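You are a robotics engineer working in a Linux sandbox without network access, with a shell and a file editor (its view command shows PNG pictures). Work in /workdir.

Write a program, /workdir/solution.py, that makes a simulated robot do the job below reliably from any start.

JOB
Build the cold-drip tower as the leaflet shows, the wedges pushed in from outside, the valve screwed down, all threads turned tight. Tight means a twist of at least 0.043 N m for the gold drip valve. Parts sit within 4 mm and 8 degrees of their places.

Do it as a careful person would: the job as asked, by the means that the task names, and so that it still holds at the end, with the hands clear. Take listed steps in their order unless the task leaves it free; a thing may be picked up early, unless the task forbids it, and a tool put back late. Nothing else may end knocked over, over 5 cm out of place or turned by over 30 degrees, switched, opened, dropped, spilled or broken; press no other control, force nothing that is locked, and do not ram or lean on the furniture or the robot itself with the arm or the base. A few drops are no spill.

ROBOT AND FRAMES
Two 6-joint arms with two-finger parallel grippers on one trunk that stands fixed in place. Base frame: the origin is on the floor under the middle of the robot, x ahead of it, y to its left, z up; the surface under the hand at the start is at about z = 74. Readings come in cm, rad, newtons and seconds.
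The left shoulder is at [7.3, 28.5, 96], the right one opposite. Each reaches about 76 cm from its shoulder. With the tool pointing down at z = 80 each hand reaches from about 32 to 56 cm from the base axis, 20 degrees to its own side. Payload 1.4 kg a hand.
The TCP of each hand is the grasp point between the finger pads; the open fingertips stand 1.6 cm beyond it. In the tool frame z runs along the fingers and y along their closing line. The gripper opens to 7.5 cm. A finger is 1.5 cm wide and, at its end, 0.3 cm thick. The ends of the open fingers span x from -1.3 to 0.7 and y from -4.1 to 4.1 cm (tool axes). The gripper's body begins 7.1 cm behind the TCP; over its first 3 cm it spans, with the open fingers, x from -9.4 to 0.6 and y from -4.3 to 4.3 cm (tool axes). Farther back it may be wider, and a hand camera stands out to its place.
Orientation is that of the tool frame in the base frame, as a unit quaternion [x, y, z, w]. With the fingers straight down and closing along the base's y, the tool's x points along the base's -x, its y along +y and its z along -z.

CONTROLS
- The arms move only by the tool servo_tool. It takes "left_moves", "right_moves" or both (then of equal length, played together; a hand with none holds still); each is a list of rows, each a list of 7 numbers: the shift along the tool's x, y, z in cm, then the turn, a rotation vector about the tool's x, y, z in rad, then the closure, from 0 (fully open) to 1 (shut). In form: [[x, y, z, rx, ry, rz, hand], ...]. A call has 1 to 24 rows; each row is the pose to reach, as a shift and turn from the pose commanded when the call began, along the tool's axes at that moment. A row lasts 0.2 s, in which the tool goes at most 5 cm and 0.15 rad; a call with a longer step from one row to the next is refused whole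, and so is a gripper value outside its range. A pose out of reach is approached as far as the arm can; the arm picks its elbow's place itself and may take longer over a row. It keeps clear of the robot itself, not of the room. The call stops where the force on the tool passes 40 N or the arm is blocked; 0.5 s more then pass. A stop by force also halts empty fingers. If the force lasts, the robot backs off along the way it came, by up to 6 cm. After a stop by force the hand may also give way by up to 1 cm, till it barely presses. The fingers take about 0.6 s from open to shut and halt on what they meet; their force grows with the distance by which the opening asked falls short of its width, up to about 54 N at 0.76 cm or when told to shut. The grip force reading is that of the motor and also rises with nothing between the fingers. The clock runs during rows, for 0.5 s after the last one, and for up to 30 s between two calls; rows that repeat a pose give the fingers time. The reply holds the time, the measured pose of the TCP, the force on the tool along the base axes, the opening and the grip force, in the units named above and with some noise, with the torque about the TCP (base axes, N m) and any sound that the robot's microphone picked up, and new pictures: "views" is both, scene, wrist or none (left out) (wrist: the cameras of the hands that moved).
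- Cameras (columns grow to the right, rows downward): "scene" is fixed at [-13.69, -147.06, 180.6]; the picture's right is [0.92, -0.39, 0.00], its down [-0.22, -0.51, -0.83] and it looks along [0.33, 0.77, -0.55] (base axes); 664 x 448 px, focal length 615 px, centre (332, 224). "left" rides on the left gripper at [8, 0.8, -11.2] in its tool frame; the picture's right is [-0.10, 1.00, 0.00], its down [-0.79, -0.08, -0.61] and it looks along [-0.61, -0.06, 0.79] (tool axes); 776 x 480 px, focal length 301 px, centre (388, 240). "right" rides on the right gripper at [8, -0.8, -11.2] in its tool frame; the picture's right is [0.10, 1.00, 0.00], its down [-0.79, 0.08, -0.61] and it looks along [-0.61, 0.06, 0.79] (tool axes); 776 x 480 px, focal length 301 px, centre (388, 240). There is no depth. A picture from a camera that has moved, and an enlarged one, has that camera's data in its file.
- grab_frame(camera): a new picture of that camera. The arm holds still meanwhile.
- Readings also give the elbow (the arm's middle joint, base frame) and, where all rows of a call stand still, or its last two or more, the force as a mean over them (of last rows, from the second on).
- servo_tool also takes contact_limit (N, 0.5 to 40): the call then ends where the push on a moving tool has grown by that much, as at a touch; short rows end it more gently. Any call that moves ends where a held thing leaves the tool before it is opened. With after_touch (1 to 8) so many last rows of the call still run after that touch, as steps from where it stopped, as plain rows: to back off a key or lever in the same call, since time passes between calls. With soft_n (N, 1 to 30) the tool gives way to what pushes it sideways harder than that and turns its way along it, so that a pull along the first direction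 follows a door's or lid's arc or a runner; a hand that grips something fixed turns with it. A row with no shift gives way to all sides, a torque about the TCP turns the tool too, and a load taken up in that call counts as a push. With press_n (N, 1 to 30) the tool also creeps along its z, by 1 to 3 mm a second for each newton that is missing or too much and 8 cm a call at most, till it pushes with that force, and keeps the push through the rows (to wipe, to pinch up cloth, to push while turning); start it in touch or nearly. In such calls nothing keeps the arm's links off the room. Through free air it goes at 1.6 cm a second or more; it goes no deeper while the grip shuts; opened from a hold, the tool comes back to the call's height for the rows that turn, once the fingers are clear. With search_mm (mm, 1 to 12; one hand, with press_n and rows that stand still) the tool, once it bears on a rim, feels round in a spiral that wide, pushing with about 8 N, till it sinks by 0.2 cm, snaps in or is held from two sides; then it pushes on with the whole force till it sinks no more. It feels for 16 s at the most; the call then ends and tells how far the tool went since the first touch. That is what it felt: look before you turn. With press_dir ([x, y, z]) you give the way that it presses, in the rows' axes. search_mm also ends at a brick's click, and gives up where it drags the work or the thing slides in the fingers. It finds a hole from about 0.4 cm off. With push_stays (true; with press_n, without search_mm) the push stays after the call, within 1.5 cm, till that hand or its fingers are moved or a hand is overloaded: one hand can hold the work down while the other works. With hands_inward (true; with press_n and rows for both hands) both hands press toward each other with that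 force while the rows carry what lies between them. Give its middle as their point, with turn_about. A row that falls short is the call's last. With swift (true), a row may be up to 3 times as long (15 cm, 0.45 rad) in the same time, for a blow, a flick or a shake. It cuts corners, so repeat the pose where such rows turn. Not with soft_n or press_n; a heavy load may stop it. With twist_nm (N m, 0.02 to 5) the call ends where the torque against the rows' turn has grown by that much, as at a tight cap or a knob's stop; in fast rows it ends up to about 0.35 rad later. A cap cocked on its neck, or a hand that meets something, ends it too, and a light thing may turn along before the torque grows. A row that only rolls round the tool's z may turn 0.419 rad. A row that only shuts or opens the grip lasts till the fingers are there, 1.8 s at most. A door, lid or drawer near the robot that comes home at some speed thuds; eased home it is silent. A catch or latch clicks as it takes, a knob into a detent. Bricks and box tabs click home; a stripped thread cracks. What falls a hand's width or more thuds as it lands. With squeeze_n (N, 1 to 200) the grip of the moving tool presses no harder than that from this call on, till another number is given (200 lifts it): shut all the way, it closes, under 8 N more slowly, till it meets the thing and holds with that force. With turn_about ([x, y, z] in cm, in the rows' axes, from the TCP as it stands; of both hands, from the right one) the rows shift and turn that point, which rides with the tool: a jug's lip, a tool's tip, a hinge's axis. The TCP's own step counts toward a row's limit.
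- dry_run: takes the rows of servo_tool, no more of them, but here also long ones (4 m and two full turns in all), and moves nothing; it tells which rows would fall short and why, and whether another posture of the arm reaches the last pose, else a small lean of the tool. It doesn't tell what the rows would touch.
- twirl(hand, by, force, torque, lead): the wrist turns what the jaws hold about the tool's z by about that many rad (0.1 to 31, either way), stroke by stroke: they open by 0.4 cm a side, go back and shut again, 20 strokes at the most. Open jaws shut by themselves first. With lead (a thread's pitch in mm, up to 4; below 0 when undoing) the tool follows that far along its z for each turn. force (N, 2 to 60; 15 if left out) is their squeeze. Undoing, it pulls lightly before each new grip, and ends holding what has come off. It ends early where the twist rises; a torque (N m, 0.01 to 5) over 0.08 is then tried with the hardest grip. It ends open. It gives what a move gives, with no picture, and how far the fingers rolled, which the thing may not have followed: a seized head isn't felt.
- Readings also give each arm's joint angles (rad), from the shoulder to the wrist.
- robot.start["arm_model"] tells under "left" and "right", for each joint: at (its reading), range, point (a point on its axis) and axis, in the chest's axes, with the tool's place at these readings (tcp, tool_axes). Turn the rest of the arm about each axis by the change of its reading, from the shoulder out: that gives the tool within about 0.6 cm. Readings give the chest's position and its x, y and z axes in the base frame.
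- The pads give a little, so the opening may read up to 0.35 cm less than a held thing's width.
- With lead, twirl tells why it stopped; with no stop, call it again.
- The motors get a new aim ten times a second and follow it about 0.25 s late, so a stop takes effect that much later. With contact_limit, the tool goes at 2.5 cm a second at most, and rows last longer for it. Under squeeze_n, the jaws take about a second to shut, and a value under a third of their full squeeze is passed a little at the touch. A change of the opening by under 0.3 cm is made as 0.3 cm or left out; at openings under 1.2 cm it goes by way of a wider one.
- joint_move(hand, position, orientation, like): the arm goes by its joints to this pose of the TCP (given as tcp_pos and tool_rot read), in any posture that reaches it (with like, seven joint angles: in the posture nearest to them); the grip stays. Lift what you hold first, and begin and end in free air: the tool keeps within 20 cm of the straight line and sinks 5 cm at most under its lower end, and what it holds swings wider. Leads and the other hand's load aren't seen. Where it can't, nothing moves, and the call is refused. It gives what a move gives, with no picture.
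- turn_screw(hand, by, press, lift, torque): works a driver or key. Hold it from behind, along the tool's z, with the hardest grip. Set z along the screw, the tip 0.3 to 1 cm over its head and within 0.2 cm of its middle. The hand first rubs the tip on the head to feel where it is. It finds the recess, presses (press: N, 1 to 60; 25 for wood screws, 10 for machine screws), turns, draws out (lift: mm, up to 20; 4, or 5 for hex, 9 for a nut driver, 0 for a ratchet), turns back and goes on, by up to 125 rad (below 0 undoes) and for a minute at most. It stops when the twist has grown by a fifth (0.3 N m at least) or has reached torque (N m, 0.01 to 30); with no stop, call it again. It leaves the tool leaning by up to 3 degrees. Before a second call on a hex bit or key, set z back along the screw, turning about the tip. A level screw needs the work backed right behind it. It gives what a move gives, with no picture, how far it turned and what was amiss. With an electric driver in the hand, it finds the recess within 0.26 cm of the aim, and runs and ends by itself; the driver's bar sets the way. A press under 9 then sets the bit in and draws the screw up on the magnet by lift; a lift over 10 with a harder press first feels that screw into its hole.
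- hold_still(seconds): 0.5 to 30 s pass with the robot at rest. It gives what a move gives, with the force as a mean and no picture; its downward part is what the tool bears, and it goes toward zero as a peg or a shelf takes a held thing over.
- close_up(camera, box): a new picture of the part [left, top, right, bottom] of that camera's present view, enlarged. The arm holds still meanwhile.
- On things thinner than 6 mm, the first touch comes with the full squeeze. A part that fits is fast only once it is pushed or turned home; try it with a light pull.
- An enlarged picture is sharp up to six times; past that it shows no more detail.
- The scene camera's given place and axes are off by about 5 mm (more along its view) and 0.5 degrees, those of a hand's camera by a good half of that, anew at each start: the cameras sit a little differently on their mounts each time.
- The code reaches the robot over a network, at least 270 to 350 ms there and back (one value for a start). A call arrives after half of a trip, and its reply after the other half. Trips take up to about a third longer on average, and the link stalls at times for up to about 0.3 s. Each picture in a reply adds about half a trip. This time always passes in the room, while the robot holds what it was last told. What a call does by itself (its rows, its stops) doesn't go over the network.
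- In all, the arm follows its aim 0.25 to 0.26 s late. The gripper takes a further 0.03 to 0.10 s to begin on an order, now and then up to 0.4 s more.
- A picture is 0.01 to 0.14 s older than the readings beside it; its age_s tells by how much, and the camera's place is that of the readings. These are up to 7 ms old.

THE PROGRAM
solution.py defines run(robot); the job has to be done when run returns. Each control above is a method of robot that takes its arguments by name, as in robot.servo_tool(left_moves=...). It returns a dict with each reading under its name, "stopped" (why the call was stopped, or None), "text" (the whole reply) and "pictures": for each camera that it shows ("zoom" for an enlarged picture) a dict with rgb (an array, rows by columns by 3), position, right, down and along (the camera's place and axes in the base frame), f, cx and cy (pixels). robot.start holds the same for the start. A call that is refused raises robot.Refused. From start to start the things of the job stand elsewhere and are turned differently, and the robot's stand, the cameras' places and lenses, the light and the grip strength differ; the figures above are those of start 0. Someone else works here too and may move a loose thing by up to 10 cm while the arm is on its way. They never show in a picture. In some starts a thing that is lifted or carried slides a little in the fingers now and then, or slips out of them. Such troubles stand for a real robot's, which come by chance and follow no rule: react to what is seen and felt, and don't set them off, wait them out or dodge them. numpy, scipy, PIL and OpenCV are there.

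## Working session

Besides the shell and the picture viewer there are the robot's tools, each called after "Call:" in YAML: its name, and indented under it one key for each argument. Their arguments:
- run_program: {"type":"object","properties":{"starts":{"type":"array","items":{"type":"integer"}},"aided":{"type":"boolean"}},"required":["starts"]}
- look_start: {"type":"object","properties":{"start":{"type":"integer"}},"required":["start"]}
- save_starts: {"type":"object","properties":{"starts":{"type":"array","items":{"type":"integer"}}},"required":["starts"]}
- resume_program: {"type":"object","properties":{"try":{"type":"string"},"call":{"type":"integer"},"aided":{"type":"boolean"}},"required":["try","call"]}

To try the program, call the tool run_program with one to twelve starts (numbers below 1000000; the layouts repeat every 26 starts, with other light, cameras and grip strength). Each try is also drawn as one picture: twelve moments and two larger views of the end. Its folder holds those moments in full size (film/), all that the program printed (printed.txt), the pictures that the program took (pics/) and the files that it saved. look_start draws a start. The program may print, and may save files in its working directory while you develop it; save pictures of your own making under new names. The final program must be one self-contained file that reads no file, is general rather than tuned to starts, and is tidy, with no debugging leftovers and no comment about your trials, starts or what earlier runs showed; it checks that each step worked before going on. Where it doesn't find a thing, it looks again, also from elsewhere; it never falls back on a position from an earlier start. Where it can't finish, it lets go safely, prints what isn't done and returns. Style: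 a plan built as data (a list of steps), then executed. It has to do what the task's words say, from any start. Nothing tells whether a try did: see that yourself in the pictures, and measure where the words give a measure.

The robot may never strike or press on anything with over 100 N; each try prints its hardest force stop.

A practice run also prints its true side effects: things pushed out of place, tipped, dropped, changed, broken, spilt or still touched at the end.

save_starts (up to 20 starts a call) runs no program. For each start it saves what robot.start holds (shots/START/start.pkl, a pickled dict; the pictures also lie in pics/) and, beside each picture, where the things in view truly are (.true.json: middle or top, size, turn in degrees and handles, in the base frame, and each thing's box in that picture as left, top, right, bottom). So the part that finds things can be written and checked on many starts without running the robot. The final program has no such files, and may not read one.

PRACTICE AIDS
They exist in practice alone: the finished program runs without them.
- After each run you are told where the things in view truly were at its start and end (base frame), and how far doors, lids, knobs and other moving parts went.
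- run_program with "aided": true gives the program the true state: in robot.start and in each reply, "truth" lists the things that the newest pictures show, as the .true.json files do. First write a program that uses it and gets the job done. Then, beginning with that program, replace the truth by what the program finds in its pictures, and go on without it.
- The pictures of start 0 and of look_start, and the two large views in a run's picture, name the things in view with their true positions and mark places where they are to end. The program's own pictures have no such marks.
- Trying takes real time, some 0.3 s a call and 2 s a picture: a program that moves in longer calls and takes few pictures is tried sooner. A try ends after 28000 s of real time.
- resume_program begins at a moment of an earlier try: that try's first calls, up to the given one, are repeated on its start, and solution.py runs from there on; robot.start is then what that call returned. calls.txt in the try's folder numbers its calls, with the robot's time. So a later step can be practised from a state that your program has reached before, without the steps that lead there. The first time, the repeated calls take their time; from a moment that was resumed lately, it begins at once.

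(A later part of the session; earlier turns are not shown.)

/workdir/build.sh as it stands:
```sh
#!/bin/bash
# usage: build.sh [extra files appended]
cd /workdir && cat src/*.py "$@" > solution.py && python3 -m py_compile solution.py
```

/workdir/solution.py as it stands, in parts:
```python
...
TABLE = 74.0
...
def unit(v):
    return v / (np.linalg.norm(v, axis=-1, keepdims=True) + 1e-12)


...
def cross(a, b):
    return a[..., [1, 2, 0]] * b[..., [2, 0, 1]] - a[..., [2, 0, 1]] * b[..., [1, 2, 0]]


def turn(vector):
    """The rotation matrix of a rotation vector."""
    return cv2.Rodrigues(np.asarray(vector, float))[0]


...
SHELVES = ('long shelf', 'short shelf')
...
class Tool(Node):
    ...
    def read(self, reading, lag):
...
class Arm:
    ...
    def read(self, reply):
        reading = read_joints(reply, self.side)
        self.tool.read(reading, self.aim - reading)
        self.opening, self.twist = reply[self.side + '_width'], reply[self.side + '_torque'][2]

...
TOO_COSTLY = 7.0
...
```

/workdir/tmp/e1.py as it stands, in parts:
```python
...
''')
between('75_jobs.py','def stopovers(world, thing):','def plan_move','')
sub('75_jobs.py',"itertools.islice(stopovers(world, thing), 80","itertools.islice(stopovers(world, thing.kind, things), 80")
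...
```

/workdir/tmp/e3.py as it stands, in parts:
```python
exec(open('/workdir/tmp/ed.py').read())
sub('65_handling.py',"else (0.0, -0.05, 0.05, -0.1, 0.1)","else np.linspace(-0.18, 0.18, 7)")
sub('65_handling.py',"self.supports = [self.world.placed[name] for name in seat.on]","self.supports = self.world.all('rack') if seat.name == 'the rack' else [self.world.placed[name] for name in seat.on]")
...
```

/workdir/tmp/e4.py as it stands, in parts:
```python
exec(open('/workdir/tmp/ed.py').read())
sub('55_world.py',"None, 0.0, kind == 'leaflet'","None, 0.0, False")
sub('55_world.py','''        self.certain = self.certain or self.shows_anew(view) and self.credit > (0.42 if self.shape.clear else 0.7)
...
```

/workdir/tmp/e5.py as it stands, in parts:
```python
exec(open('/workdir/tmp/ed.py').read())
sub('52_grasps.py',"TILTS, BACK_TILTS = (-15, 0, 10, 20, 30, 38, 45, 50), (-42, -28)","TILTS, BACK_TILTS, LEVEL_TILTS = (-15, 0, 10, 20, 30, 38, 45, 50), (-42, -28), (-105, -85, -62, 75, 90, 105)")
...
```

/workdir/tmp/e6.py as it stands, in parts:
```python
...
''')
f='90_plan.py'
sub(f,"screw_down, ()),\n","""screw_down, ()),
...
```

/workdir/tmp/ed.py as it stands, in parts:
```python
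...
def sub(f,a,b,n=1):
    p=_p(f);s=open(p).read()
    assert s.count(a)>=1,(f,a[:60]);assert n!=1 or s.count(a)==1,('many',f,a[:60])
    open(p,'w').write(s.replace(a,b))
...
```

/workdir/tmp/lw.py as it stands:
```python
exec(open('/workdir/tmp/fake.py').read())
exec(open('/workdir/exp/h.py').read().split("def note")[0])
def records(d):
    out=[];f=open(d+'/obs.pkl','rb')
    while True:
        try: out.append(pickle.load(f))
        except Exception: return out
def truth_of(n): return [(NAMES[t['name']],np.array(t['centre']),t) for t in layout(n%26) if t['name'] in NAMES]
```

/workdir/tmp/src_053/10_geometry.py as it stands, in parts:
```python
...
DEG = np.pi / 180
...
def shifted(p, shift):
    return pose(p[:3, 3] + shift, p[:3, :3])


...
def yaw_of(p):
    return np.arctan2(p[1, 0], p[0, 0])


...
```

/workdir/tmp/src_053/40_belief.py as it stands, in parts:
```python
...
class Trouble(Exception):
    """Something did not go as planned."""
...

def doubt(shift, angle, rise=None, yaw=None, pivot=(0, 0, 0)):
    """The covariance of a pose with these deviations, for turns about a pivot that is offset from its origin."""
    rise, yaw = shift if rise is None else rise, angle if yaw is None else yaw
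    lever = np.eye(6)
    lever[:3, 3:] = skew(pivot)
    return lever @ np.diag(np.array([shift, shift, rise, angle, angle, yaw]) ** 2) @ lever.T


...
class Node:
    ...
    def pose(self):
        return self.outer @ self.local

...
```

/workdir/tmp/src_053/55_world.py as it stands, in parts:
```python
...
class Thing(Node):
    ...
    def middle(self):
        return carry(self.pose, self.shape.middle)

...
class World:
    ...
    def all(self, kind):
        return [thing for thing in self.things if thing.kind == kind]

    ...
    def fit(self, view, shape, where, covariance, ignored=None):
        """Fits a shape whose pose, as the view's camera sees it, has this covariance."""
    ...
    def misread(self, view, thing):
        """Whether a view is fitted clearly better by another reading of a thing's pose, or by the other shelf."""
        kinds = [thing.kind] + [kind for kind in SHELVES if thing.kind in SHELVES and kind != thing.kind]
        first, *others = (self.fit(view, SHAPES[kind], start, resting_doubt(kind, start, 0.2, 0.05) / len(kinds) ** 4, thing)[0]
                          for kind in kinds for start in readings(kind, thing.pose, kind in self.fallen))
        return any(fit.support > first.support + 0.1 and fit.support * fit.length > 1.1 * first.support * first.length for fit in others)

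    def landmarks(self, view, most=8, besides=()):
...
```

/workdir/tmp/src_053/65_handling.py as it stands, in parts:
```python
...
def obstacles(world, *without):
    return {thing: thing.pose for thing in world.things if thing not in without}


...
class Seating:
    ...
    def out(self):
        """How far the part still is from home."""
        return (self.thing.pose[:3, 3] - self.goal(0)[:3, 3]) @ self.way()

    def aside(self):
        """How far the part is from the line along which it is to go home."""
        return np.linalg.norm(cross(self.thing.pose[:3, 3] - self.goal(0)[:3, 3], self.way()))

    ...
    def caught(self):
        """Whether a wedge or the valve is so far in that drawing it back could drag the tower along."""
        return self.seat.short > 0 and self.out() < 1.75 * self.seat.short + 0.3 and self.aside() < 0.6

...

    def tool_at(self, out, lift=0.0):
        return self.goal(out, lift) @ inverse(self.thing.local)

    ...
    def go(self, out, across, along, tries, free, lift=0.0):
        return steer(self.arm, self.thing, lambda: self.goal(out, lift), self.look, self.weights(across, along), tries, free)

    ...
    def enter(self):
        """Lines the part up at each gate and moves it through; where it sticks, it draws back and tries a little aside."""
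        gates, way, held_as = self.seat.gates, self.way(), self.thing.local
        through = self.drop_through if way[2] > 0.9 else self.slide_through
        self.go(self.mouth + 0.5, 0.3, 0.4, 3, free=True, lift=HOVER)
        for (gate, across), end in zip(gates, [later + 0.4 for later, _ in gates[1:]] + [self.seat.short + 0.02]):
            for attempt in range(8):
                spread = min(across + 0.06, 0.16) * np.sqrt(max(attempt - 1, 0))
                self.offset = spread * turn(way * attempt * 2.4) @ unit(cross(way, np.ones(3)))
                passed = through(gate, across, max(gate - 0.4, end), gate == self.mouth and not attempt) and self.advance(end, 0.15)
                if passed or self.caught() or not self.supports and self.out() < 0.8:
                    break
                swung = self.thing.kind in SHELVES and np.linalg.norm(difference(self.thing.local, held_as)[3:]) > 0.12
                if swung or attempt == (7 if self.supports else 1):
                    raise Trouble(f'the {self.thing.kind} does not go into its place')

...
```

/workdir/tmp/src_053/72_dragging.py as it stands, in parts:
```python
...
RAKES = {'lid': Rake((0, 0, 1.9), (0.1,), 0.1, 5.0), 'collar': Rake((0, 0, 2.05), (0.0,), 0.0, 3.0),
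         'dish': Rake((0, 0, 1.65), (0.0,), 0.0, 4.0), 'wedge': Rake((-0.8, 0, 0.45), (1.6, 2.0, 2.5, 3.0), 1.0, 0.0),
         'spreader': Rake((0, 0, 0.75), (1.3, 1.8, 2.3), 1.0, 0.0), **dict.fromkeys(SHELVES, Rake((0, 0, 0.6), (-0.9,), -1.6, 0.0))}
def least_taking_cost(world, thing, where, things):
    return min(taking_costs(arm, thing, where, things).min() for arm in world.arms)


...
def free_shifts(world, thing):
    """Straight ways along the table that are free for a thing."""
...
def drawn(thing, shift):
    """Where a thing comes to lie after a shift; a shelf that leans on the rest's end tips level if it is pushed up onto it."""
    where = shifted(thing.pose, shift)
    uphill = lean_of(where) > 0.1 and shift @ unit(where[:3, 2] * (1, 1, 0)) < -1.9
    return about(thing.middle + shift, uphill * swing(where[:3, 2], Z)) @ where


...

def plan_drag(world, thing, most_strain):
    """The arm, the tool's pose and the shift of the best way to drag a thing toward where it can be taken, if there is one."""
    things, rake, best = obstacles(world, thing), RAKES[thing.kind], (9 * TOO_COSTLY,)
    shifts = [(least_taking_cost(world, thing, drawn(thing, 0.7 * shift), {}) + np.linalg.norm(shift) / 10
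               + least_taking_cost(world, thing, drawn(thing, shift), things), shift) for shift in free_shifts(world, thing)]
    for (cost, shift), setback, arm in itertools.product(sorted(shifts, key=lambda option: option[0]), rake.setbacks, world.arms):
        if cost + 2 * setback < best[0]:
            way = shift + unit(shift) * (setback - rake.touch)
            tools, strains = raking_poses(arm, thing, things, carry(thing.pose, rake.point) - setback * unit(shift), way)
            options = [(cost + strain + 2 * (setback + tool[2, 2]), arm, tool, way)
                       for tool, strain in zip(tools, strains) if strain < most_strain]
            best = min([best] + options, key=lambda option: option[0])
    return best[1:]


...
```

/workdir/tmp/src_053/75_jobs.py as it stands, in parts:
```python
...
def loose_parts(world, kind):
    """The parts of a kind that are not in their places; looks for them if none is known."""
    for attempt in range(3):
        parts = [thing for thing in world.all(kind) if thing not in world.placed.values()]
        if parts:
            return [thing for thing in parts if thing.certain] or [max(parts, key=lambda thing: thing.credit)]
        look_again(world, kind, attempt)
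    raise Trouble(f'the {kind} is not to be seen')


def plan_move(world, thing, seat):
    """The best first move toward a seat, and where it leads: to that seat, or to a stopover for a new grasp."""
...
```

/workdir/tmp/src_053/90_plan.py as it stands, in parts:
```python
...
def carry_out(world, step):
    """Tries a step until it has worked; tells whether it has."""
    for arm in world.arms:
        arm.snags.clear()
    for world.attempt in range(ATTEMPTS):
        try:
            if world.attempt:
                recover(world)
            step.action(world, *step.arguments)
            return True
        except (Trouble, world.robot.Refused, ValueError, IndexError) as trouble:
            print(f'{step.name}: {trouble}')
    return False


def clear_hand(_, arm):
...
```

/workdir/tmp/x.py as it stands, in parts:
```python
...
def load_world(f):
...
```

View /workdir/tmp/v.png

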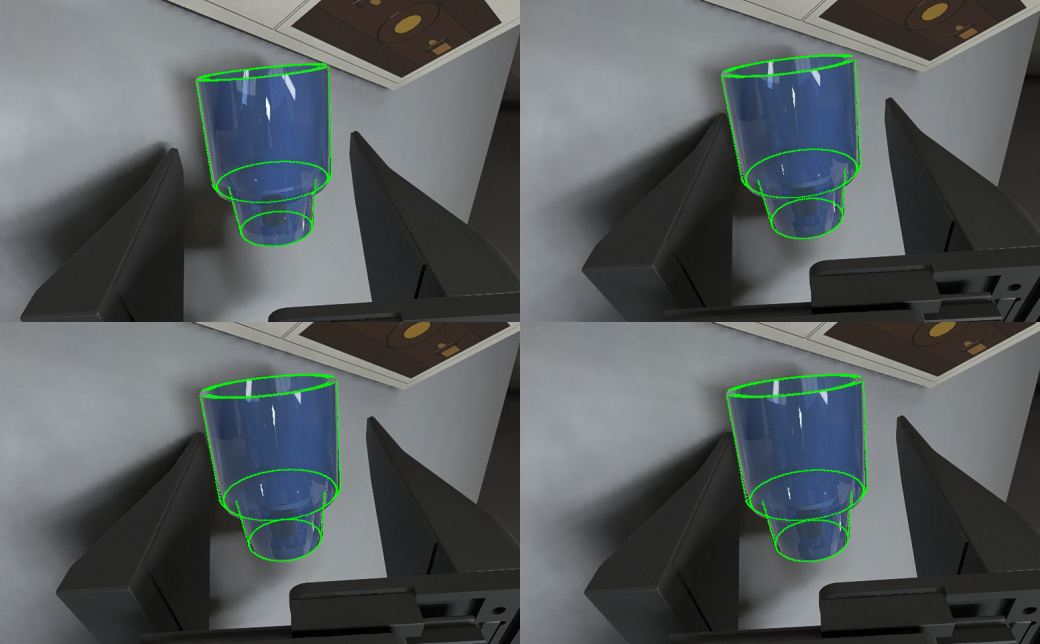

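```bash
cd /workdir && python3 - <<'E'
exec(open('/workdir/tmp/ed.py').read())
sub('55_world.py','''        return any(fit.support > first.support + 0.1 and fit.support * fit.length > 1.1 * first.support * first.length for fit in others)
''','''        rivals = [fit for fit in others if not thing.shape.round or fit.pose[:3, 2] @ first.pose[:3, 2] < 0.95]
        return any(fit.support > first.support + 0.1 and fit.support * fit.length > 1.1 * first.support * first.length for fit in rivals)
''')
sub('72_dragging.py','''def plan_drag(world, thing, most_strain):
    """The arm, the tool's pose and the shift of the best way to drag a thing toward where it can be taken, if there is one."""
    things, rake, best = obstacles(world, thing), RAKES[thing.kind], (9 * TOO_COSTLY,)
    shifts = [(least_taking_cost(world, thing, drawn(thing, 0.7 * shift), {}) + np.linalg.norm(shift) / 10
               + least_taking_cost(world, thing, drawn(thing, shift), things), shift) for shift in free_shifts(world, thing)]
''','''def shift_cost(world, thing, things, shift):
    """What it costs to take a thing after a shift, or most of it; a shelf is best moved along the rails of its rest."""
    across = sum(abs(shift @ rest.pose[:3, 1]) for rest in world.all('rest') if thing.kind in SHELVES and thing.pose[2, 3] > TABLE + 0.4)
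    taking = least_taking_cost(world, thing, drawn(thing, 0.7 * shift), {}) + least_taking_cost(world, thing, drawn(thing, shift), things)
    return taking + across + np.linalg.norm(shift) / 10


def plan_drag(world, thing, most_strain):
    """The arm, the tool's pose and the shift of the best way to drag a thing toward where it can be taken, if there is one."""
    things, rake, best = obstacles(world, thing), RAKES[thing.kind], (9 * TOO_COSTLY,)
    shifts = [(shift_cost(world, thing, things, shift), shift) for shift in free_shifts(world, thing)]
''')
sub('65_handling.py','''    def tool_at(self, out, lift=0.0):''','''    def about_to_settle(self):
        """Whether a round part is lined up at the rim of a shallow seat, so that it sinks in when let go."""
        return self.thing.shape.round and self.mouth < 1.2 and self.out() < self.mouth + 0.1 and self.aside() < 0.15

    def tool_at(self, out, lift=0.0):''')
sub('65_handling.py','''            for attempt in range(8):
                spread = min(across + 0.06, 0.16) * np.sqrt(max(attempt - 1, 0))
                self.offset = spread * turn(way * attempt * 2.4) @ unit(cross(way, np.ones(3)))
''','''            for attempt, spread in enumerate(min(across + 0.06, 0.16) * np.sqrt([0, 0, 1, 2, 3, 4, 5, 6, 0])):
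                self.offset = spread * turn(way * attempt * 2.4) @ unit(cross(way, np.ones(3)))
''')
sub('65_handling.py','''                if passed or self.caught() or not self.supports and self.out() < 0.8:
''','''                if passed or self.caught() or not self.supports and self.out() < 0.8 or attempt == 8 and self.about_to_settle():
''')
sub('65_handling.py','attempt == (7 if self.supports else 1)','attempt == (8 if self.supports else 1)')
sub('40_belief.py','''def doubt(shift''','''class Lost(Trouble):
    """A part does not show from any of the lookouts."""


def doubt(shift''')
sub('75_jobs.py',"    raise Trouble(f'the {kind} is not to be seen')\n\n\ndef plan_move","    raise Lost(f'the {kind} is not to be seen')\n\n\ndef plan_move")
sub('90_plan.py','''            print(f'{step.name}: {trouble}')
''','''            print(f'{step.name}: {trouble}')
            if world.attempt and isinstance(trouble, Lost):
                break
''')
E
./build.sh && awk 'length>140' solution.py | wc -l; cat exp/h.py | head -120; ls runs/043_start24/w_* runs/045_start21/w_* runs/043_start50/w_* | head -60
```

```text
0


# ---- development harness
import pickle,os,time,glob,io,traceback
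class _P(pickle.Pickler):
    def persistent_id(s,o):
        if isinstance(o,type) and globals().get(o.__name__) is o: return ('c',o.__name__)
        if isinstance(o,Shape):
            for k,v in SHAPES.items():
                if v is o: return ('s',k)
        if o is _S.get('robot'): return ('r','')
class _U(pickle.Unpickler):
    def persistent_load(s,p): return globals()[p[1]] if p[0]=='c' else SHAPES[p[1]] if p[0]=='s' else _S.get('robot')
_S={'robot':object(),'n':0,'t':0.0,'truth':{}}
def load_world(f):
    w=_U(open(f,'rb')).load()
    for a in w.arms:
        a.__dict__.pop('friction',None)
        if not hasattr(a,'drag'): a.drag=Arm.DRAG.copy()
        a.push=0.0;a.snags=[]
        for k,v in dict(gripped=a.opening,taken_at=None,slipped=False).items(): a.__dict__.setdefault(k,v)
        t=a.tool
        if len(t.errors)<len(Tool.MEANS):
            k=t.part.stop;C=np.insert(np.insert(w.belief.covariance,[k]*6,0,0),[k]*6,0,1);C[k:k+6,k:k+6]=np.diag(Tool.DEVIATIONS[4]**2);w.belief.covariance=C
            for n in w.belief.nodes: n.part=slice(n.part.start+6*(n.part.start>=k),n.part.stop+6*(n.part.stop>=k))
            t.errors=np.vstack([t.errors,np.zeros(6)]);t.causes=np.vstack([t.causes,np.ones(6)])
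    w.random=np.random.default_rng(0);w.attempt=0;w.__dict__.setdefault('fallen',set())
    for t in w.things:
        t.__dict__.setdefault('certain',True);t.__dict__.setdefault('credit',1.0);t.__dict__.setdefault('slot',next((SEATS[k].local for k in UPRIGHTS if getattr(w,"placed",{}).get(k) is t),None))
    if getattr(w,'area',None) is None and len(w.things)>8: w.area=np.percentile(np.vstack([carry(t.pose,t.shape.hull)[:,:2] for t in w.things if t.kind!='leaflet']),(0,100),axis=0)
    return w
def note(*a):
    if 'log' in _S: print('%4d %6.1f'%(_S['n'],_S['t']),*[np.round(x,2) if isinstance(x,(np.ndarray,float)) else x for x in a],file=_S['log'],flush=True)
def snapshot(world,tag):
    world.call('hold_still',seconds=0.5);_P(open('w_%04d_%s_%.1f.pkl'%(_S['n'],tag.replace(' ','-'),_S['t']),'wb')).dump(world);note('SNAP',tag,'cpu %.0f'%time.process_time())
def _wrap(owner,name):
    def deco(f):
        old=globals()[name] if owner is None else getattr(owner,name);new=lambda *a,**k:f(old,*a,**k)
        if owner is None: globals()[name]=new
        else: setattr(owner,name,new)
    return deco
@_wrap(World,'call')
def _(old,w,control,**k):
    _S['n']+=1;r=old(w,control,**k);_S['t']=r.get('time',_S['t']);_S['reply']=r if 'left_force' in r else _S.get('reply')
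    if 'obs' in _S and 'left_force' in r: pickle.dump(('call',_S['n'],control,{x:y for x,y in k.items() if 'moves' not in x},{x:y for x,y in r.items() if x not in('pictures','text','truth')},[a.aim for a in w.arms],[a.pose for a in w.arms]),_S['obs'])
    if r.get('stopped') or r.get('sound'): note('!!',control,r.get('stopped'),r.get('sound'))
    if r.get('truth') and r.get('pictures'): _S['T']=r['truth']['things'] if isinstance(r['truth'],dict) and 'things' in r['truth'] else r['truth']
    if 'obs' in _S and r.get('truth') and r.get('pictures'): pickle.dump(('truth',_S['n'],r['truth']),_S['obs'])
    return r
@_wrap(World,'view')
def _(old,w,camera,picture):
    v=old(w,camera,picture);v.n=_S['n']
    if 'obs' in _S: pickle.dump(('view',v.n,camera.name,cv2.imencode('.png',v.mask)[1],v.balls.astype(np.float32)),_S['obs'])
    return v
@_wrap(World,'fit')
def _(old,w,view,shape,where,cov,ignored=None):
    r=old(w,view,shape,where,cov,ignored);_S['fit']=r[0];_S['cov']=cov;return r
@_wrap(World,'observe')
def _(old,w,view,thing,*a,**k):
    b=thing.pose;cam=view.source.pose;sol=[(t.kind,t.pose.astype(np.float32)) for t in w.things if t is not thing];r=old(w,view,thing,*a,**k);f=_S['fit']
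    if 'obs' in _S: pickle.dump(('obs',view.n,thing.kind,None if r is None else bool(r>=a[1]),cam,b,tuple(f),_S['cov'],sol),_S['obs']);_S['obs'].flush()
    return r
@_wrap(Trouble,'__init__')
def _(old,e,*a):
    old(e,*a);note('TROUBLE',*a)
@_wrap(None,'carry_out')
def _(old,w,step):
    def act(*a):
        try: step.action(*a)
        except Trouble: raise
        except Exception: note('ERROR',traceback.format_exc()[-900:]);raise
    note('STEP',step.name);r=old(w,step._replace(action=act))
    w.dev_done=getattr(w,'dev_done',[])+[step.name]*bool(r);snapshot(w,step.name);return r
def run(robot,_run=run,_World=World):
    global PLAN
    _S.update(robot=robot,log=open('log.txt','w'),obs=open('obs.pkl','wb'),t=robot.start['time']);np.set_printoptions(suppress=True,linewidth=200)
    if 'ONLY' in globals(): PLAN=[s for i,s in enumerate(PLAN) if i in ONLY]
    if robot.start['time']>0:
        F=glob.glob(os.getcwd()+'/../*_start%s/w_*.pkl'%os.getcwd().split('_start')[1].split('_')[0]);F=[f for f in F if abs(float(f[:-4].split('_')[-1])-robot.start['time'])<0.3 and ('FROM' not in globals() or FROM in f)]
        f=glob.glob(os.getcwd()+'/../'+SNAP)[0] if 'SNAP' in globals() else sorted(F)[-1];w=load_world(f);_S['n']=int(os.path.basename(f)[2:6]);note('RESUME',f)
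        for a in w.arms: a.read(robot.start)
        PLAN=[s for s in PLAN if s.name not in w.dev_done]
        World.__new__=lambda cls,*a:w;World.__init__=lambda *a:None
    try: _run(robot)
    except Exception:
        note(traceback.format_exc());print("EXC")
@_wrap(None,'steer')
def _(old,arm,frame,goal,look,tol,tries,free=True):
    def look2():
        look();e=difference(goal(),frame.pose);r=_S.get('reply') or {}
        note('  steer',arm.side[0],getattr(frame,'kind','tool'),'z%.2f'%(frame.pose[2,3]-74),np.round(e[:3]*10,1),np.round(e[3:]*1000).astype(int),'x%.1f'%np.abs(tol@e).max(),'F',r.get(arm.side+'_force'),'w',arm.opening,_S.pop('seen',''))
    return old(arm,frame,goal,look2,tol,tries,free)
@_wrap(World,'observe')
def _(old,w,view,thing,*a,**k):
    r=old(w,view,thing,*a,**k);_S['seen']=(_S.get('seen','')+' %s:%s%s'%(view.source.name[0],thing.kind[:3],'-' if r is None else '%d%s'%(_S['fit'].support*100,'' if r>=a[1] else '!')))[-70:];return r
@_wrap(None,'pick')
def _(old,thing,move):
    note('PICK',thing.kind,move.arm.side,'cost',move.cost,'tilt %.0f'%(np.arccos(-move.grasp.tool[2,2])/DEG),thing.middle);old(thing,move);note('  held',difference(thing.local,inverse(move.grasp.tool))*[10,10,10,1e3,1e3,1e3],'w',move.arm.opening)
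@_wrap(Seating,'approach')
def _(old,s):
    note('PLACE',s.seat.name);old(s);note('  cams',[c.pose[:3,3].round().tolist() for c in s.cameras])
@_wrap(Seating,'check')
def _(old,s,short):
    try: old(s,short)
    finally: note('  check',np.round(difference(s.goal(0),s.thing.pose)*[10,10,10,1e3,1e3,1e3],1),_S.pop('seen','')[-30:])
@_wrap(Seating,'drop_through')
def _(old,s,gate,*a):
    r=old(s,gate,*a);note('  DROP',s.seat.kind,r,'gate',gate,'out',s.out(),np.round(difference(s.goal(s.out()),s.thing.pose)[:2]*10,1),_S.pop('seen','')[-40:]);return r
@_wrap(Arm,'circle')
def _(old,a,c,angle,*b,**k):
    p=a.pose;angle=old(a,c,angle,*b,**k);r=_S['reply'];w=a.world;e=difference(a.pose,about(c,Z*angle)@p)
    T={t['name'].split()[-1]:(t['yaw'],t['centre'][2]) for t in _S.get('T',[]) if t['name'] in('gold drip valve','tall blue water glass','round walnut lid')}
    note('  circle %.0f'%(angle/DEG),(e[:3]*10).round(1),(e[3:]*1000).round(),'F',r[a.side+'_force'],r[a.side+'_torque'],'w',a.opening,'out %.3f'%((inverse(w.placed['lid'].pose)@w.placed['valve'].pose)[2,3]+5.18),T if angle<0 else '');return angle
@_wrap(None,'drag')
def _(old,thing,arm,tool,shift):
    note('DRAG',thing.kind,arm.side,thing.middle,'tool z',tool[:3,2],'shift',shift);old(thing,arm,tool,shift);note('  dragged to',thing.middle,yaw_of(thing.pose)/DEG)
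@_wrap(World,'search_with')
def _(old,w,camera):
    old(w,camera);note('  searched',camera.name,camera.pose[:3,3].round(),'missing',w.missing(),'unsure',[(t.kind,t.middle[:2].round().tolist()) for t in w.things if not t.certain] if len(w.missing())<7 else '')
runs/043_start24/w_0180_look-over-the-table_223.2.pkl
runs/043_start24/w_0202_draw-in-what-is-out-of-reach_269.1.pkl
runs/043_start24/w_0203_choose-the-site_300.4.pkl
runs/043_start24/w_0503_set-the-base_779.4.pkl
runs/043_start24/w_0564_first-upright_877.4.pkl
runs/043_start24/w_0614_second-upright_951.0.pkl
runs/043_start24/w_0676_dish_1048.3.pkl
runs/043_start24/w_0724_carafe_1129.8.pkl
runs/043_start24/w_0774_collar_1211.2.pkl
runs/043_start24/w_0904_short-shelf_1402.5.pkl
runs/043_start24/w_0957_brewing-glass_1495.9.pkl
runs/043_start24/w_1014_basket_1584.8.pkl
runs/043_start24/w_1062_spreader_1665.6.pkl
runs/043_start24/w_1131_long-shelf_1772.3.pkl
runs/043_start24/w_1185_first-wedge_1863.8.pkl
runs/043_start24/w_1206_press-the-first-wedge-home_1899.6.pkl
runs/043_start24/w_1267_second-wedge_1994.6.pkl
runs/043_start24/w_1287_press-the-second-wedge-home_2034.4.pkl
runs/043_start24/w_1334_blue-glass_2111.2.pkl
runs/043_start24/w_1383_lid_2198.5.pkl
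runs/043_start24/w_1440_valve_2291.8.pkl
runs/043_start24/w_1573_screw-the-valve-down_2558.8.pkl
runs/043_start24/w_1579_see-to-the-first-wedge_2572.7.pkl
runs/043_start24/w_1585_see-to-the-second-wedge_2587.5.pkl
runs/043_start24/w_1587_clear-the-left-hand_2594.1.pkl
runs/043_start24/w_1590_clear-the-right-hand_2604.8.pkl
runs/043_start50/w_0206_look-over-the-table_252.9.pkl
runs/043_start50/w_0235_draw-in-what-is-out-of-reach_318.4.pkl
runs/043_start50/w_0236_choose-the-site_349.8.pkl
runs/043_start50/w_0575_set-the-base_841.8.pkl
runs/043_start50/w_0632_first-upright_942.6.pkl
runs/043_start50/w_0684_second-upright_1023.6.pkl
runs/043_start50/w_0739_dish_1118.0.pkl
runs/043_start50/w_0788_carafe_1205.3.pkl
runs/043_start50/w_0846_collar_1297.8.pkl
runs/043_start50/w_0986_short-shelf_1517.7.pkl
runs/043_start50/w_1040_brewing-glass_1613.3.pkl
runs/043_start50/w_1130_basket_1742.3.pkl
runs/043_start50/w_1179_spreader_1825.4.pkl
runs/043_start50/w_1246_long-shelf_1929.6.pkl
runs/043_start50/w_1300_first-wedge_2019.9.pkl
runs/043_start50/w_1319_press-the-first-wedge-home_2054.2.pkl
runs/043_start50/w_1382_second-wedge_2148.1.pkl
runs/043_start50/w_1399_press-the-second-wedge-home_2172.9.pkl
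runs/043_start50/w_1444_blue-glass_2252.2.pkl
runs/043_start50/w_1501_lid_2349.8.pkl
runs/043_start50/w_1564_valve_2449.1.pkl
runs/043_start50/w_1706_screw-the-valve-down_2752.4.pkl
runs/043_start50/w_1711_see-to-the-first-wedge_2763.9.pkl
runs/043_start50/w_1717_see-to-the-second-wedge_2776.9.pkl
runs/043_start50/w_1720_clear-the-left-hand_2785.6.pkl
runs/043_start50/w_1723_clear-the-right-hand_2791.5.pkl
runs/045_start21/w_0198_look-over-the-table_248.4.pkl
runs/045_start21/w_0199_draw-in-what-is-out-of-reach_250.1.pkl
runs/045_start21/w_0200_choose-the-site_281.4.pkl
runs/045_start21/w_0247_set-the-base_382.9.pkl
runs/045_start21/w_0307_first-upright_480.2.pkl
runs/045_start21/w_0380_second-upright_582.9.pkl
runs/045_start21/w_0433_dish_678.2.pkl
runs/045_start21/w_0493_carafe_786.8.pkl
```

```bash
cd /workdir && cat tmp/mont.py; ls runs/053_start114/pics | grep png | wc -l; ls runs/053_start114; awk '{print $4}' runs/053_start114/calls.txt | sort | uniq -c; wc -l runs/053_start1*/calls.txt
```

```text
import sys,glob,cv2,numpy as np,os
run=sys.argv[1];F=sorted(glob.glob(f'/workdir/runs/{run}/pics/*.png'),key=lambda f:int(os.path.basename(f).split('_')[0]))
N=np.array([int(os.path.basename(f).split('_')[0]) for f in F]);ims=[]
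for a in sys.argv[2:]:
    f=F[np.abs(N-int(a)).argmin()];im=cv2.imread(f);s=min(400/im.shape[1],300/im.shape[0]);im=cv2.resize(im,None,fx=s,fy=s,interpolation=cv2.INTER_AREA)
    c=np.zeros((300,400,3),np.uint8);c[:im.shape[0],:im.shape[1]]=im[:300,:400];cv2.putText(c,os.path.basename(f)[:-4],(4,16),0,0.55,(0,255,255),2);ims.append(c)
while len(ims)%4: ims.append(ims[0]*0)
cv2.imwrite('/workdir/tmp/v.png',np.vstack([np.hstack(ims[i:i+4]) for i in range(0,len(ims),4)]))
981
calls.txt
film
film.png
pics
printed.txt
solution.py
    869 close_up
    109 grab_frame
      2 joint_move
    638 servo_tool
  1149 runs/053_start108/calls.txt
  4427 runs/053_start111/calls.txt
  1618 runs/053_start114/calls.txt
  1391 runs/053_start116/calls.txt
  1415 runs/053_start117/calls.txt
  1221 runs/053_start120/calls.txt
  1215 runs/053_start122/calls.txt
  1448 runs/053_start123/calls.txt
  1677 runs/053_start124/calls.txt
  1865 runs/053_start125/calls.txt
  1430 runs/053_start127/calls.txt
   866 runs/053_start128/calls.txt
 19722 total
```

```bash
cd /workdir && grep -h "DRAG\|dragged" runs/043_start24/log.txt runs/043_start50/log.txt runs/045_start21/log.txt; printf "\nONLY=[1];FROM='043_';ATTEMPTS=2\n" > exp/e70.py && ./build.sh exp/h.py exp/e70.py; python3 tmp/mont.py 053_start114 $(seq 1085 6 1200)
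```

```text
 180  223.2 DRAG short shelf left [19.43 32.93 75.46] tool z [-0.31  0.14 -0.94] shift [3.57 0.96 0.  ]
 201  260.6   dragged to [21.93 34.2  75.44] 80.58
 206  252.9 DRAG short shelf left [20.37 32.48 75.48] tool z [-0.37  0.18 -0.91] shift [3.57 0.96 0.  ]
 234  310.5   dragged to [22.78 33.97 75.47] 80.67
```

Call:
resume_program:
  try: "043_start24"
  call: 180

```text
start 24: the program ran to its end; ended at 282 s after 27 calls; force stops 0; side effects: none; picture: runs/054_start24/film.png
truly, at the start (base frame, cm): walnut tower base middle [49.0, -7.6, 75.0], turned -93.0 degrees; walnut upright middle [44.7, 31.0, 86.3], turned -88.0 degrees; bamboo wedge middle [21.8, 15.2, 74.9], turned 163.0 degrees; walnut upright middle [44.9, 22.0, 86.3], turned -88.0 degrees; bamboo wedge middle [28.5, -4.1, 74.9], turned -70.0 degrees; short walnut shelf middle [19.1, 32.9, 75.5], turned -87.0 degrees; long walnut shelf middle [29.2, 29.5, 75.8], turned -87.0 degrees; gold drip dish middle [33.7, -16.5, 74.7], turned -49.0 degrees; small glass carafe middle [20.3, -42.1, 77.1], turned -151.0 degrees; white carafe collar middle [20.4, -7.4, 74.9], turned 19.0 degrees; short brewing glass middle [21.5, -22.9, 76.6], turned 110.0 degrees; steel tea basket middle [57.8, -26.3, 76.3], turned 55.0 degrees; white drip spreader middle [44.8, -46.1, 75.0], turned -84.0 degrees; tall blue water glass middle [35.7, -28.5, 77.7], turned 108.0 degrees; round walnut lid middle [36.4, -1.3, 74.8], turned 149.0 degrees; gold drip valve middle [34.2, -44.9, 74.8], turned 120.0 degrees
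truly, at the end (base frame, cm): walnut tower base middle [49.0, -7.6, 75.0], turned -93.0 degrees; walnut upright middle [44.7, 31.0, 86.3], turned -88.0 degrees; bamboo wedge middle [21.8, 15.2, 74.9], turned 163.0 degrees; walnut upright middle [44.9, 22.0, 86.3], turned -88.0 degrees; bamboo wedge middle [28.5, -4.1, 74.9], turned -70.0 degrees; short walnut shelf middle [21.7, 34.3, 75.5], turned -100.0 degrees; long walnut shelf middle [29.2, 29.5, 75.8], turned -87.0 degrees; gold drip dish middle [33.7, -16.5, 74.7], turned -49.0 degrees; small glass carafe middle [20.3, -42.1, 77.1], turned -151.0 degrees; white carafe collar middle [20.4, -7.4, 74.9], turned 19.0 degrees; short brewing glass middle [21.5, -22.9, 76.6], turned 110.0 degrees; steel tea basket middle [57.8, -26.3, 76.3], turned 55.0 degrees; white drip spreader middle [44.8, -46.1, 75.0], turned -84.0 degrees; tall blue water glass middle [35.7, -28.5, 77.7], turned 108.0 degrees; round walnut lid middle [36.4, -1.3, 74.8], turned 149.0 degrees; gold drip valve middle [34.2, -44.9, 74.8], turned 120.0 degrees
```

View /workdir/tmp/v.png

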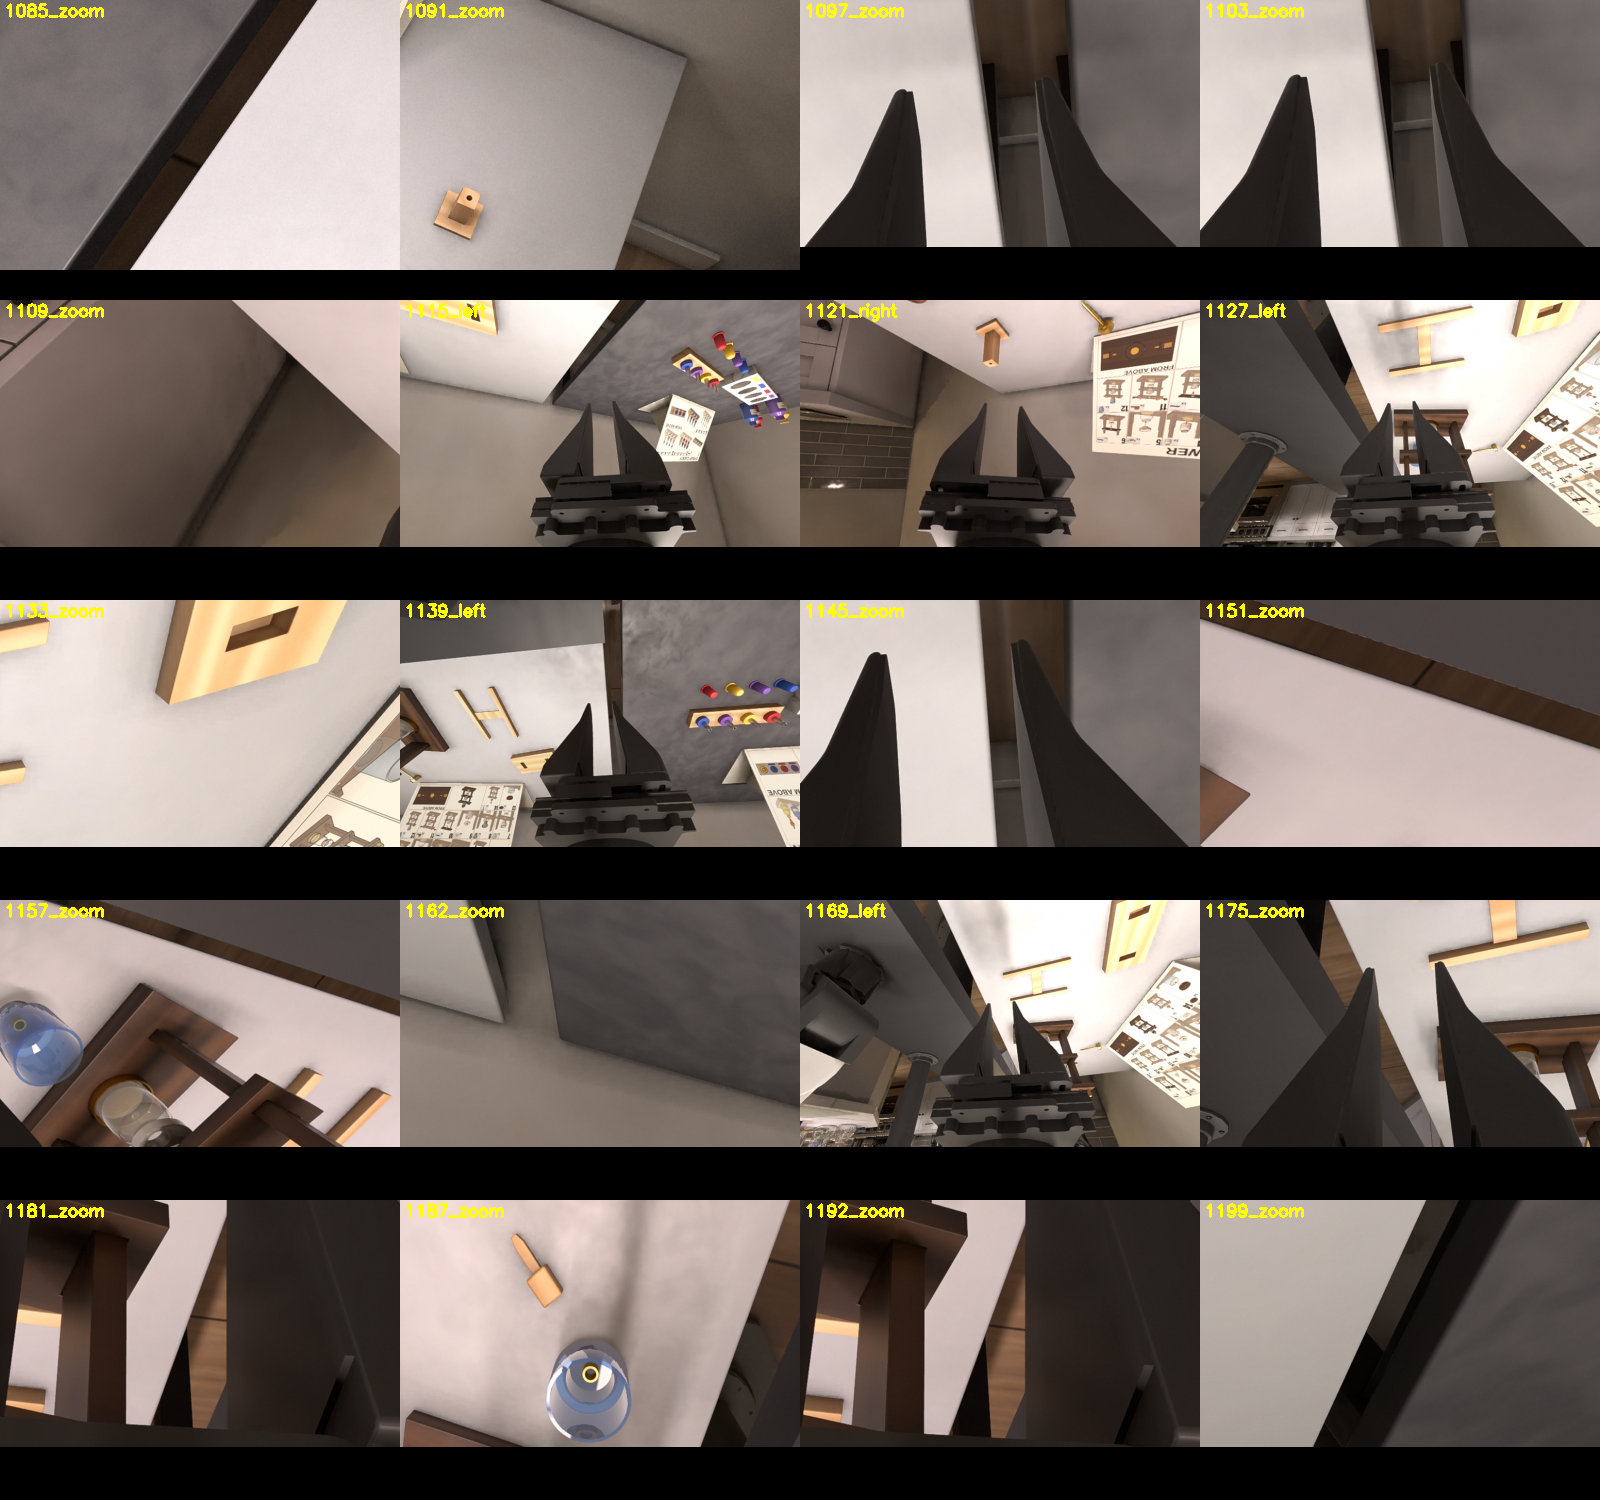

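```bash
cd /workdir && grep -h "DRAG\|dragged" runs/054_start24/log.txt; cat > tmp/q77.py <<'E'
import sys,glob,time
exec(open('/workdir/tmp/lw.py').read())
w=load_world(glob.glob('/workdir/runs/%s/w_*look-over*'%sys.argv[1])[0]);t,=w.all('short shelf');M=[x for x in w.things if x.kind in('rest',*SHELVES)];P=[x.local.copy() for x in M]
for dx in map(float,sys.argv[2:]):
    for x,p in zip(M,P): x.local=shifted(p,dx*X)
    t0=time.time();r=plan_drag(w,t,TOO_COSTLY/2)
    print('x',t.middle[0].round(2),'rest yaw',round(yaw_of(w.all('rest')[0].pose)/DEG),r and (r[0].side,r[1][:3,2].round(2),r[2].round(1)),'%.0f s'%(time.time()-t0),flush=True)
E
(python3 tmp/q77.py 043_start24 -0.5 -1 -1.5 > tmp/a.txt 2>&1 &) ; python3 tmp/q77.py 043_start50 -1.2 -1.8 -2.4; sleep 3; cat tmp/a.txt; python3 tmp/mont.py 053_start114 $(seq 1000 4 1078); ./build.sh
```

```text
 180  223.2 DRAG short shelf left [19.43 32.93 75.46] tool z [-0.31  0.14 -0.94] shift [3.57 0.96 0.  ]
 201  260.3   dragged to [21.92 34.31 75.43] 80.17
x 19.17 rest yaw 3 ('left', array([-0.43,  0.33, -0.84]), array([3.6, 1. , 0. ])) 1 s
x 18.57 rest yaw 3 ('left', array([-0.43,  0.33, -0.84]), array([3.6, 1. , 0. ])) 1 s
x 17.97 rest yaw 3 () 0 s
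x 18.93 rest yaw 4 ('left', array([-0.37,  0.18, -0.91]), array([3.6, 1. , 0. ])) 1 s
x 18.43 rest yaw 4 ('left', array([-0.41,  0.17, -0.9 ]), array([3.6, 1. , 0. ])) 1 s
x 17.93 rest yaw 4 ('left', array([-0.43,  0.33, -0.84]), array([3.6, 1. , 0. ])) 1 s
```

View /workdir/tmp/v.png

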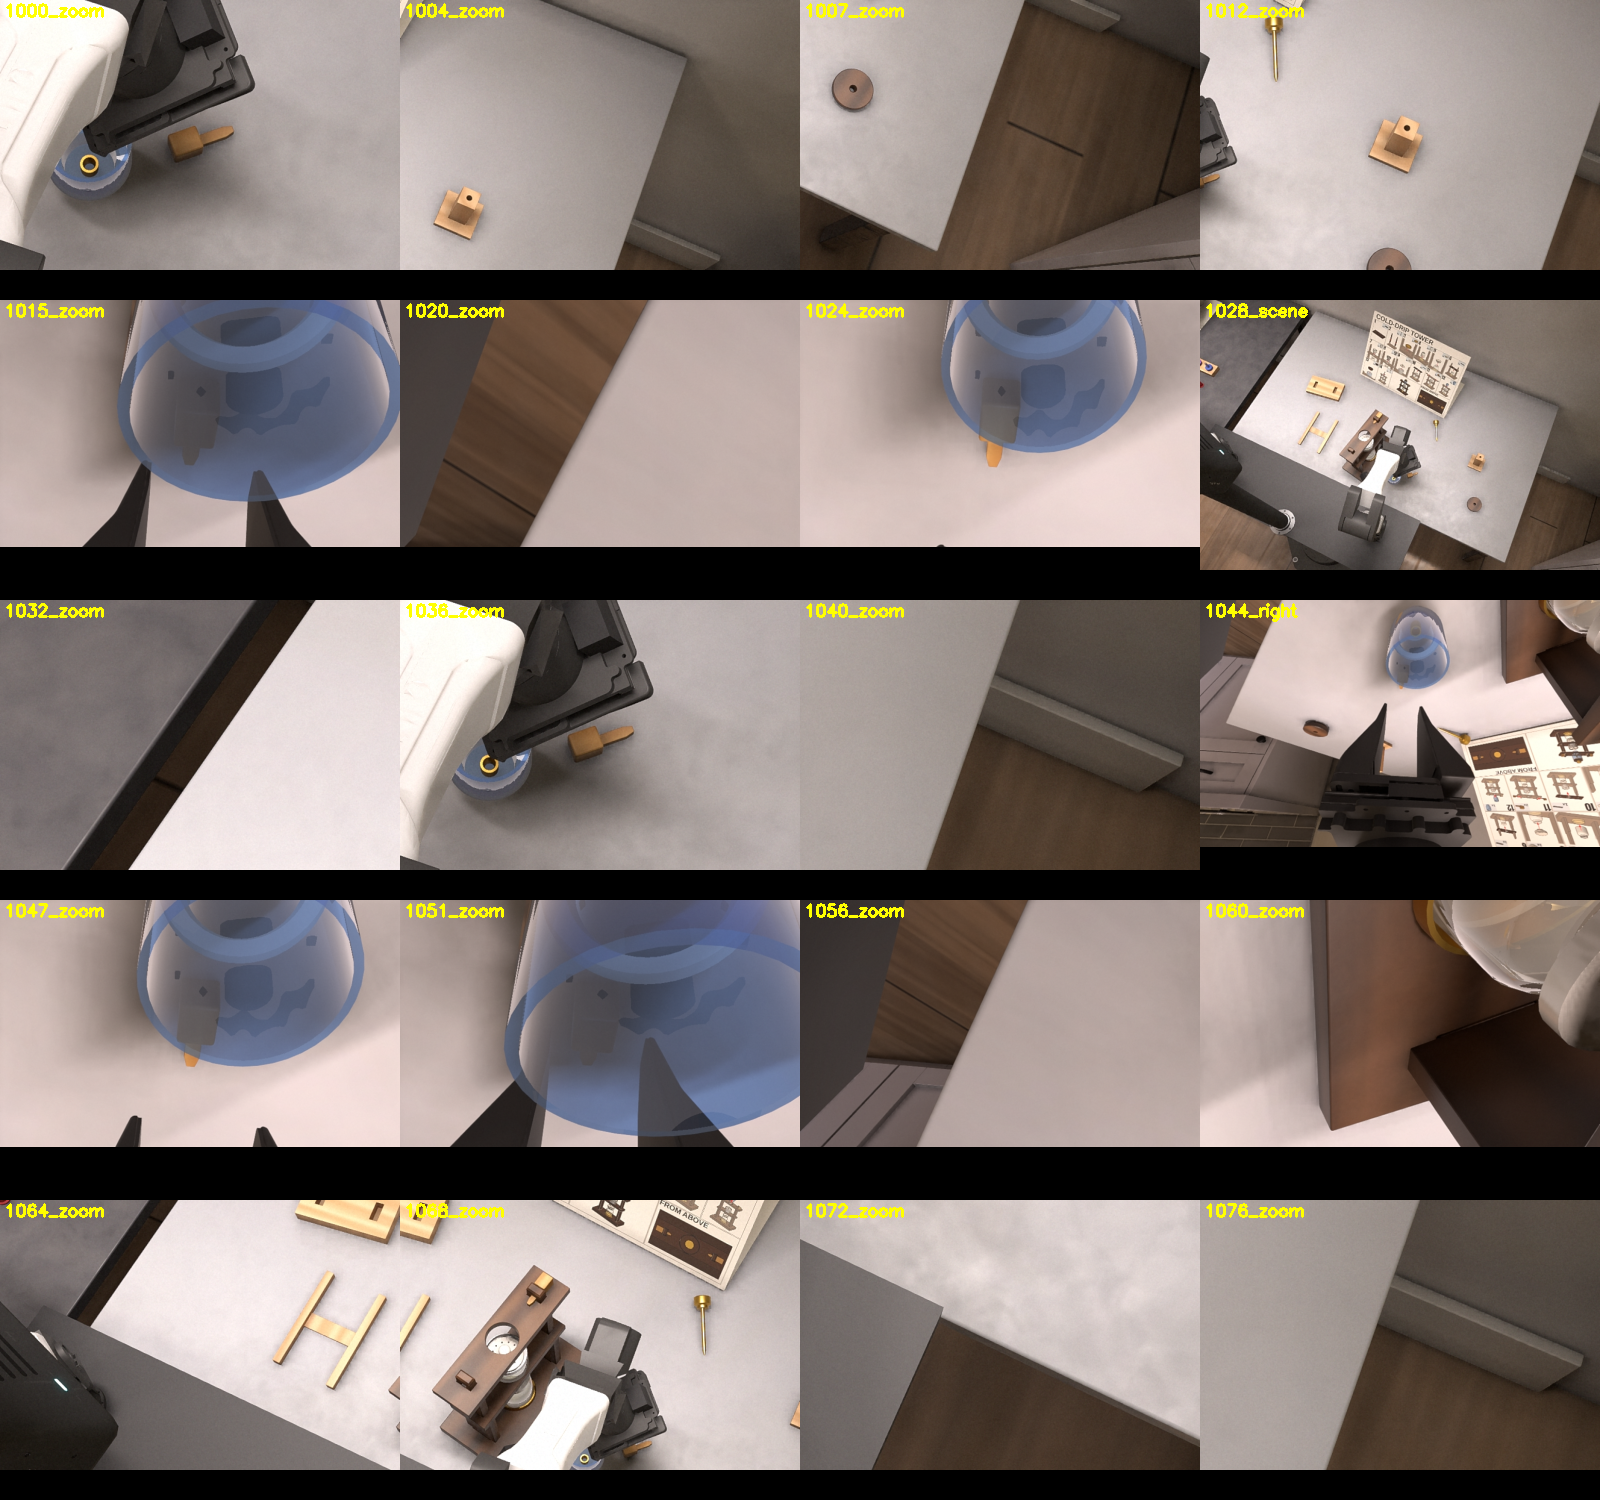

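```bash
cd /workdir && ./build.sh && grep -c "development harness" solution.py; rm -rf tmp/src_055; cp -r src tmp/src_055; python3 -m pyflakes solution.py 2>&1 | head
```

```text
0
python3.13: No module named pyflakes
```

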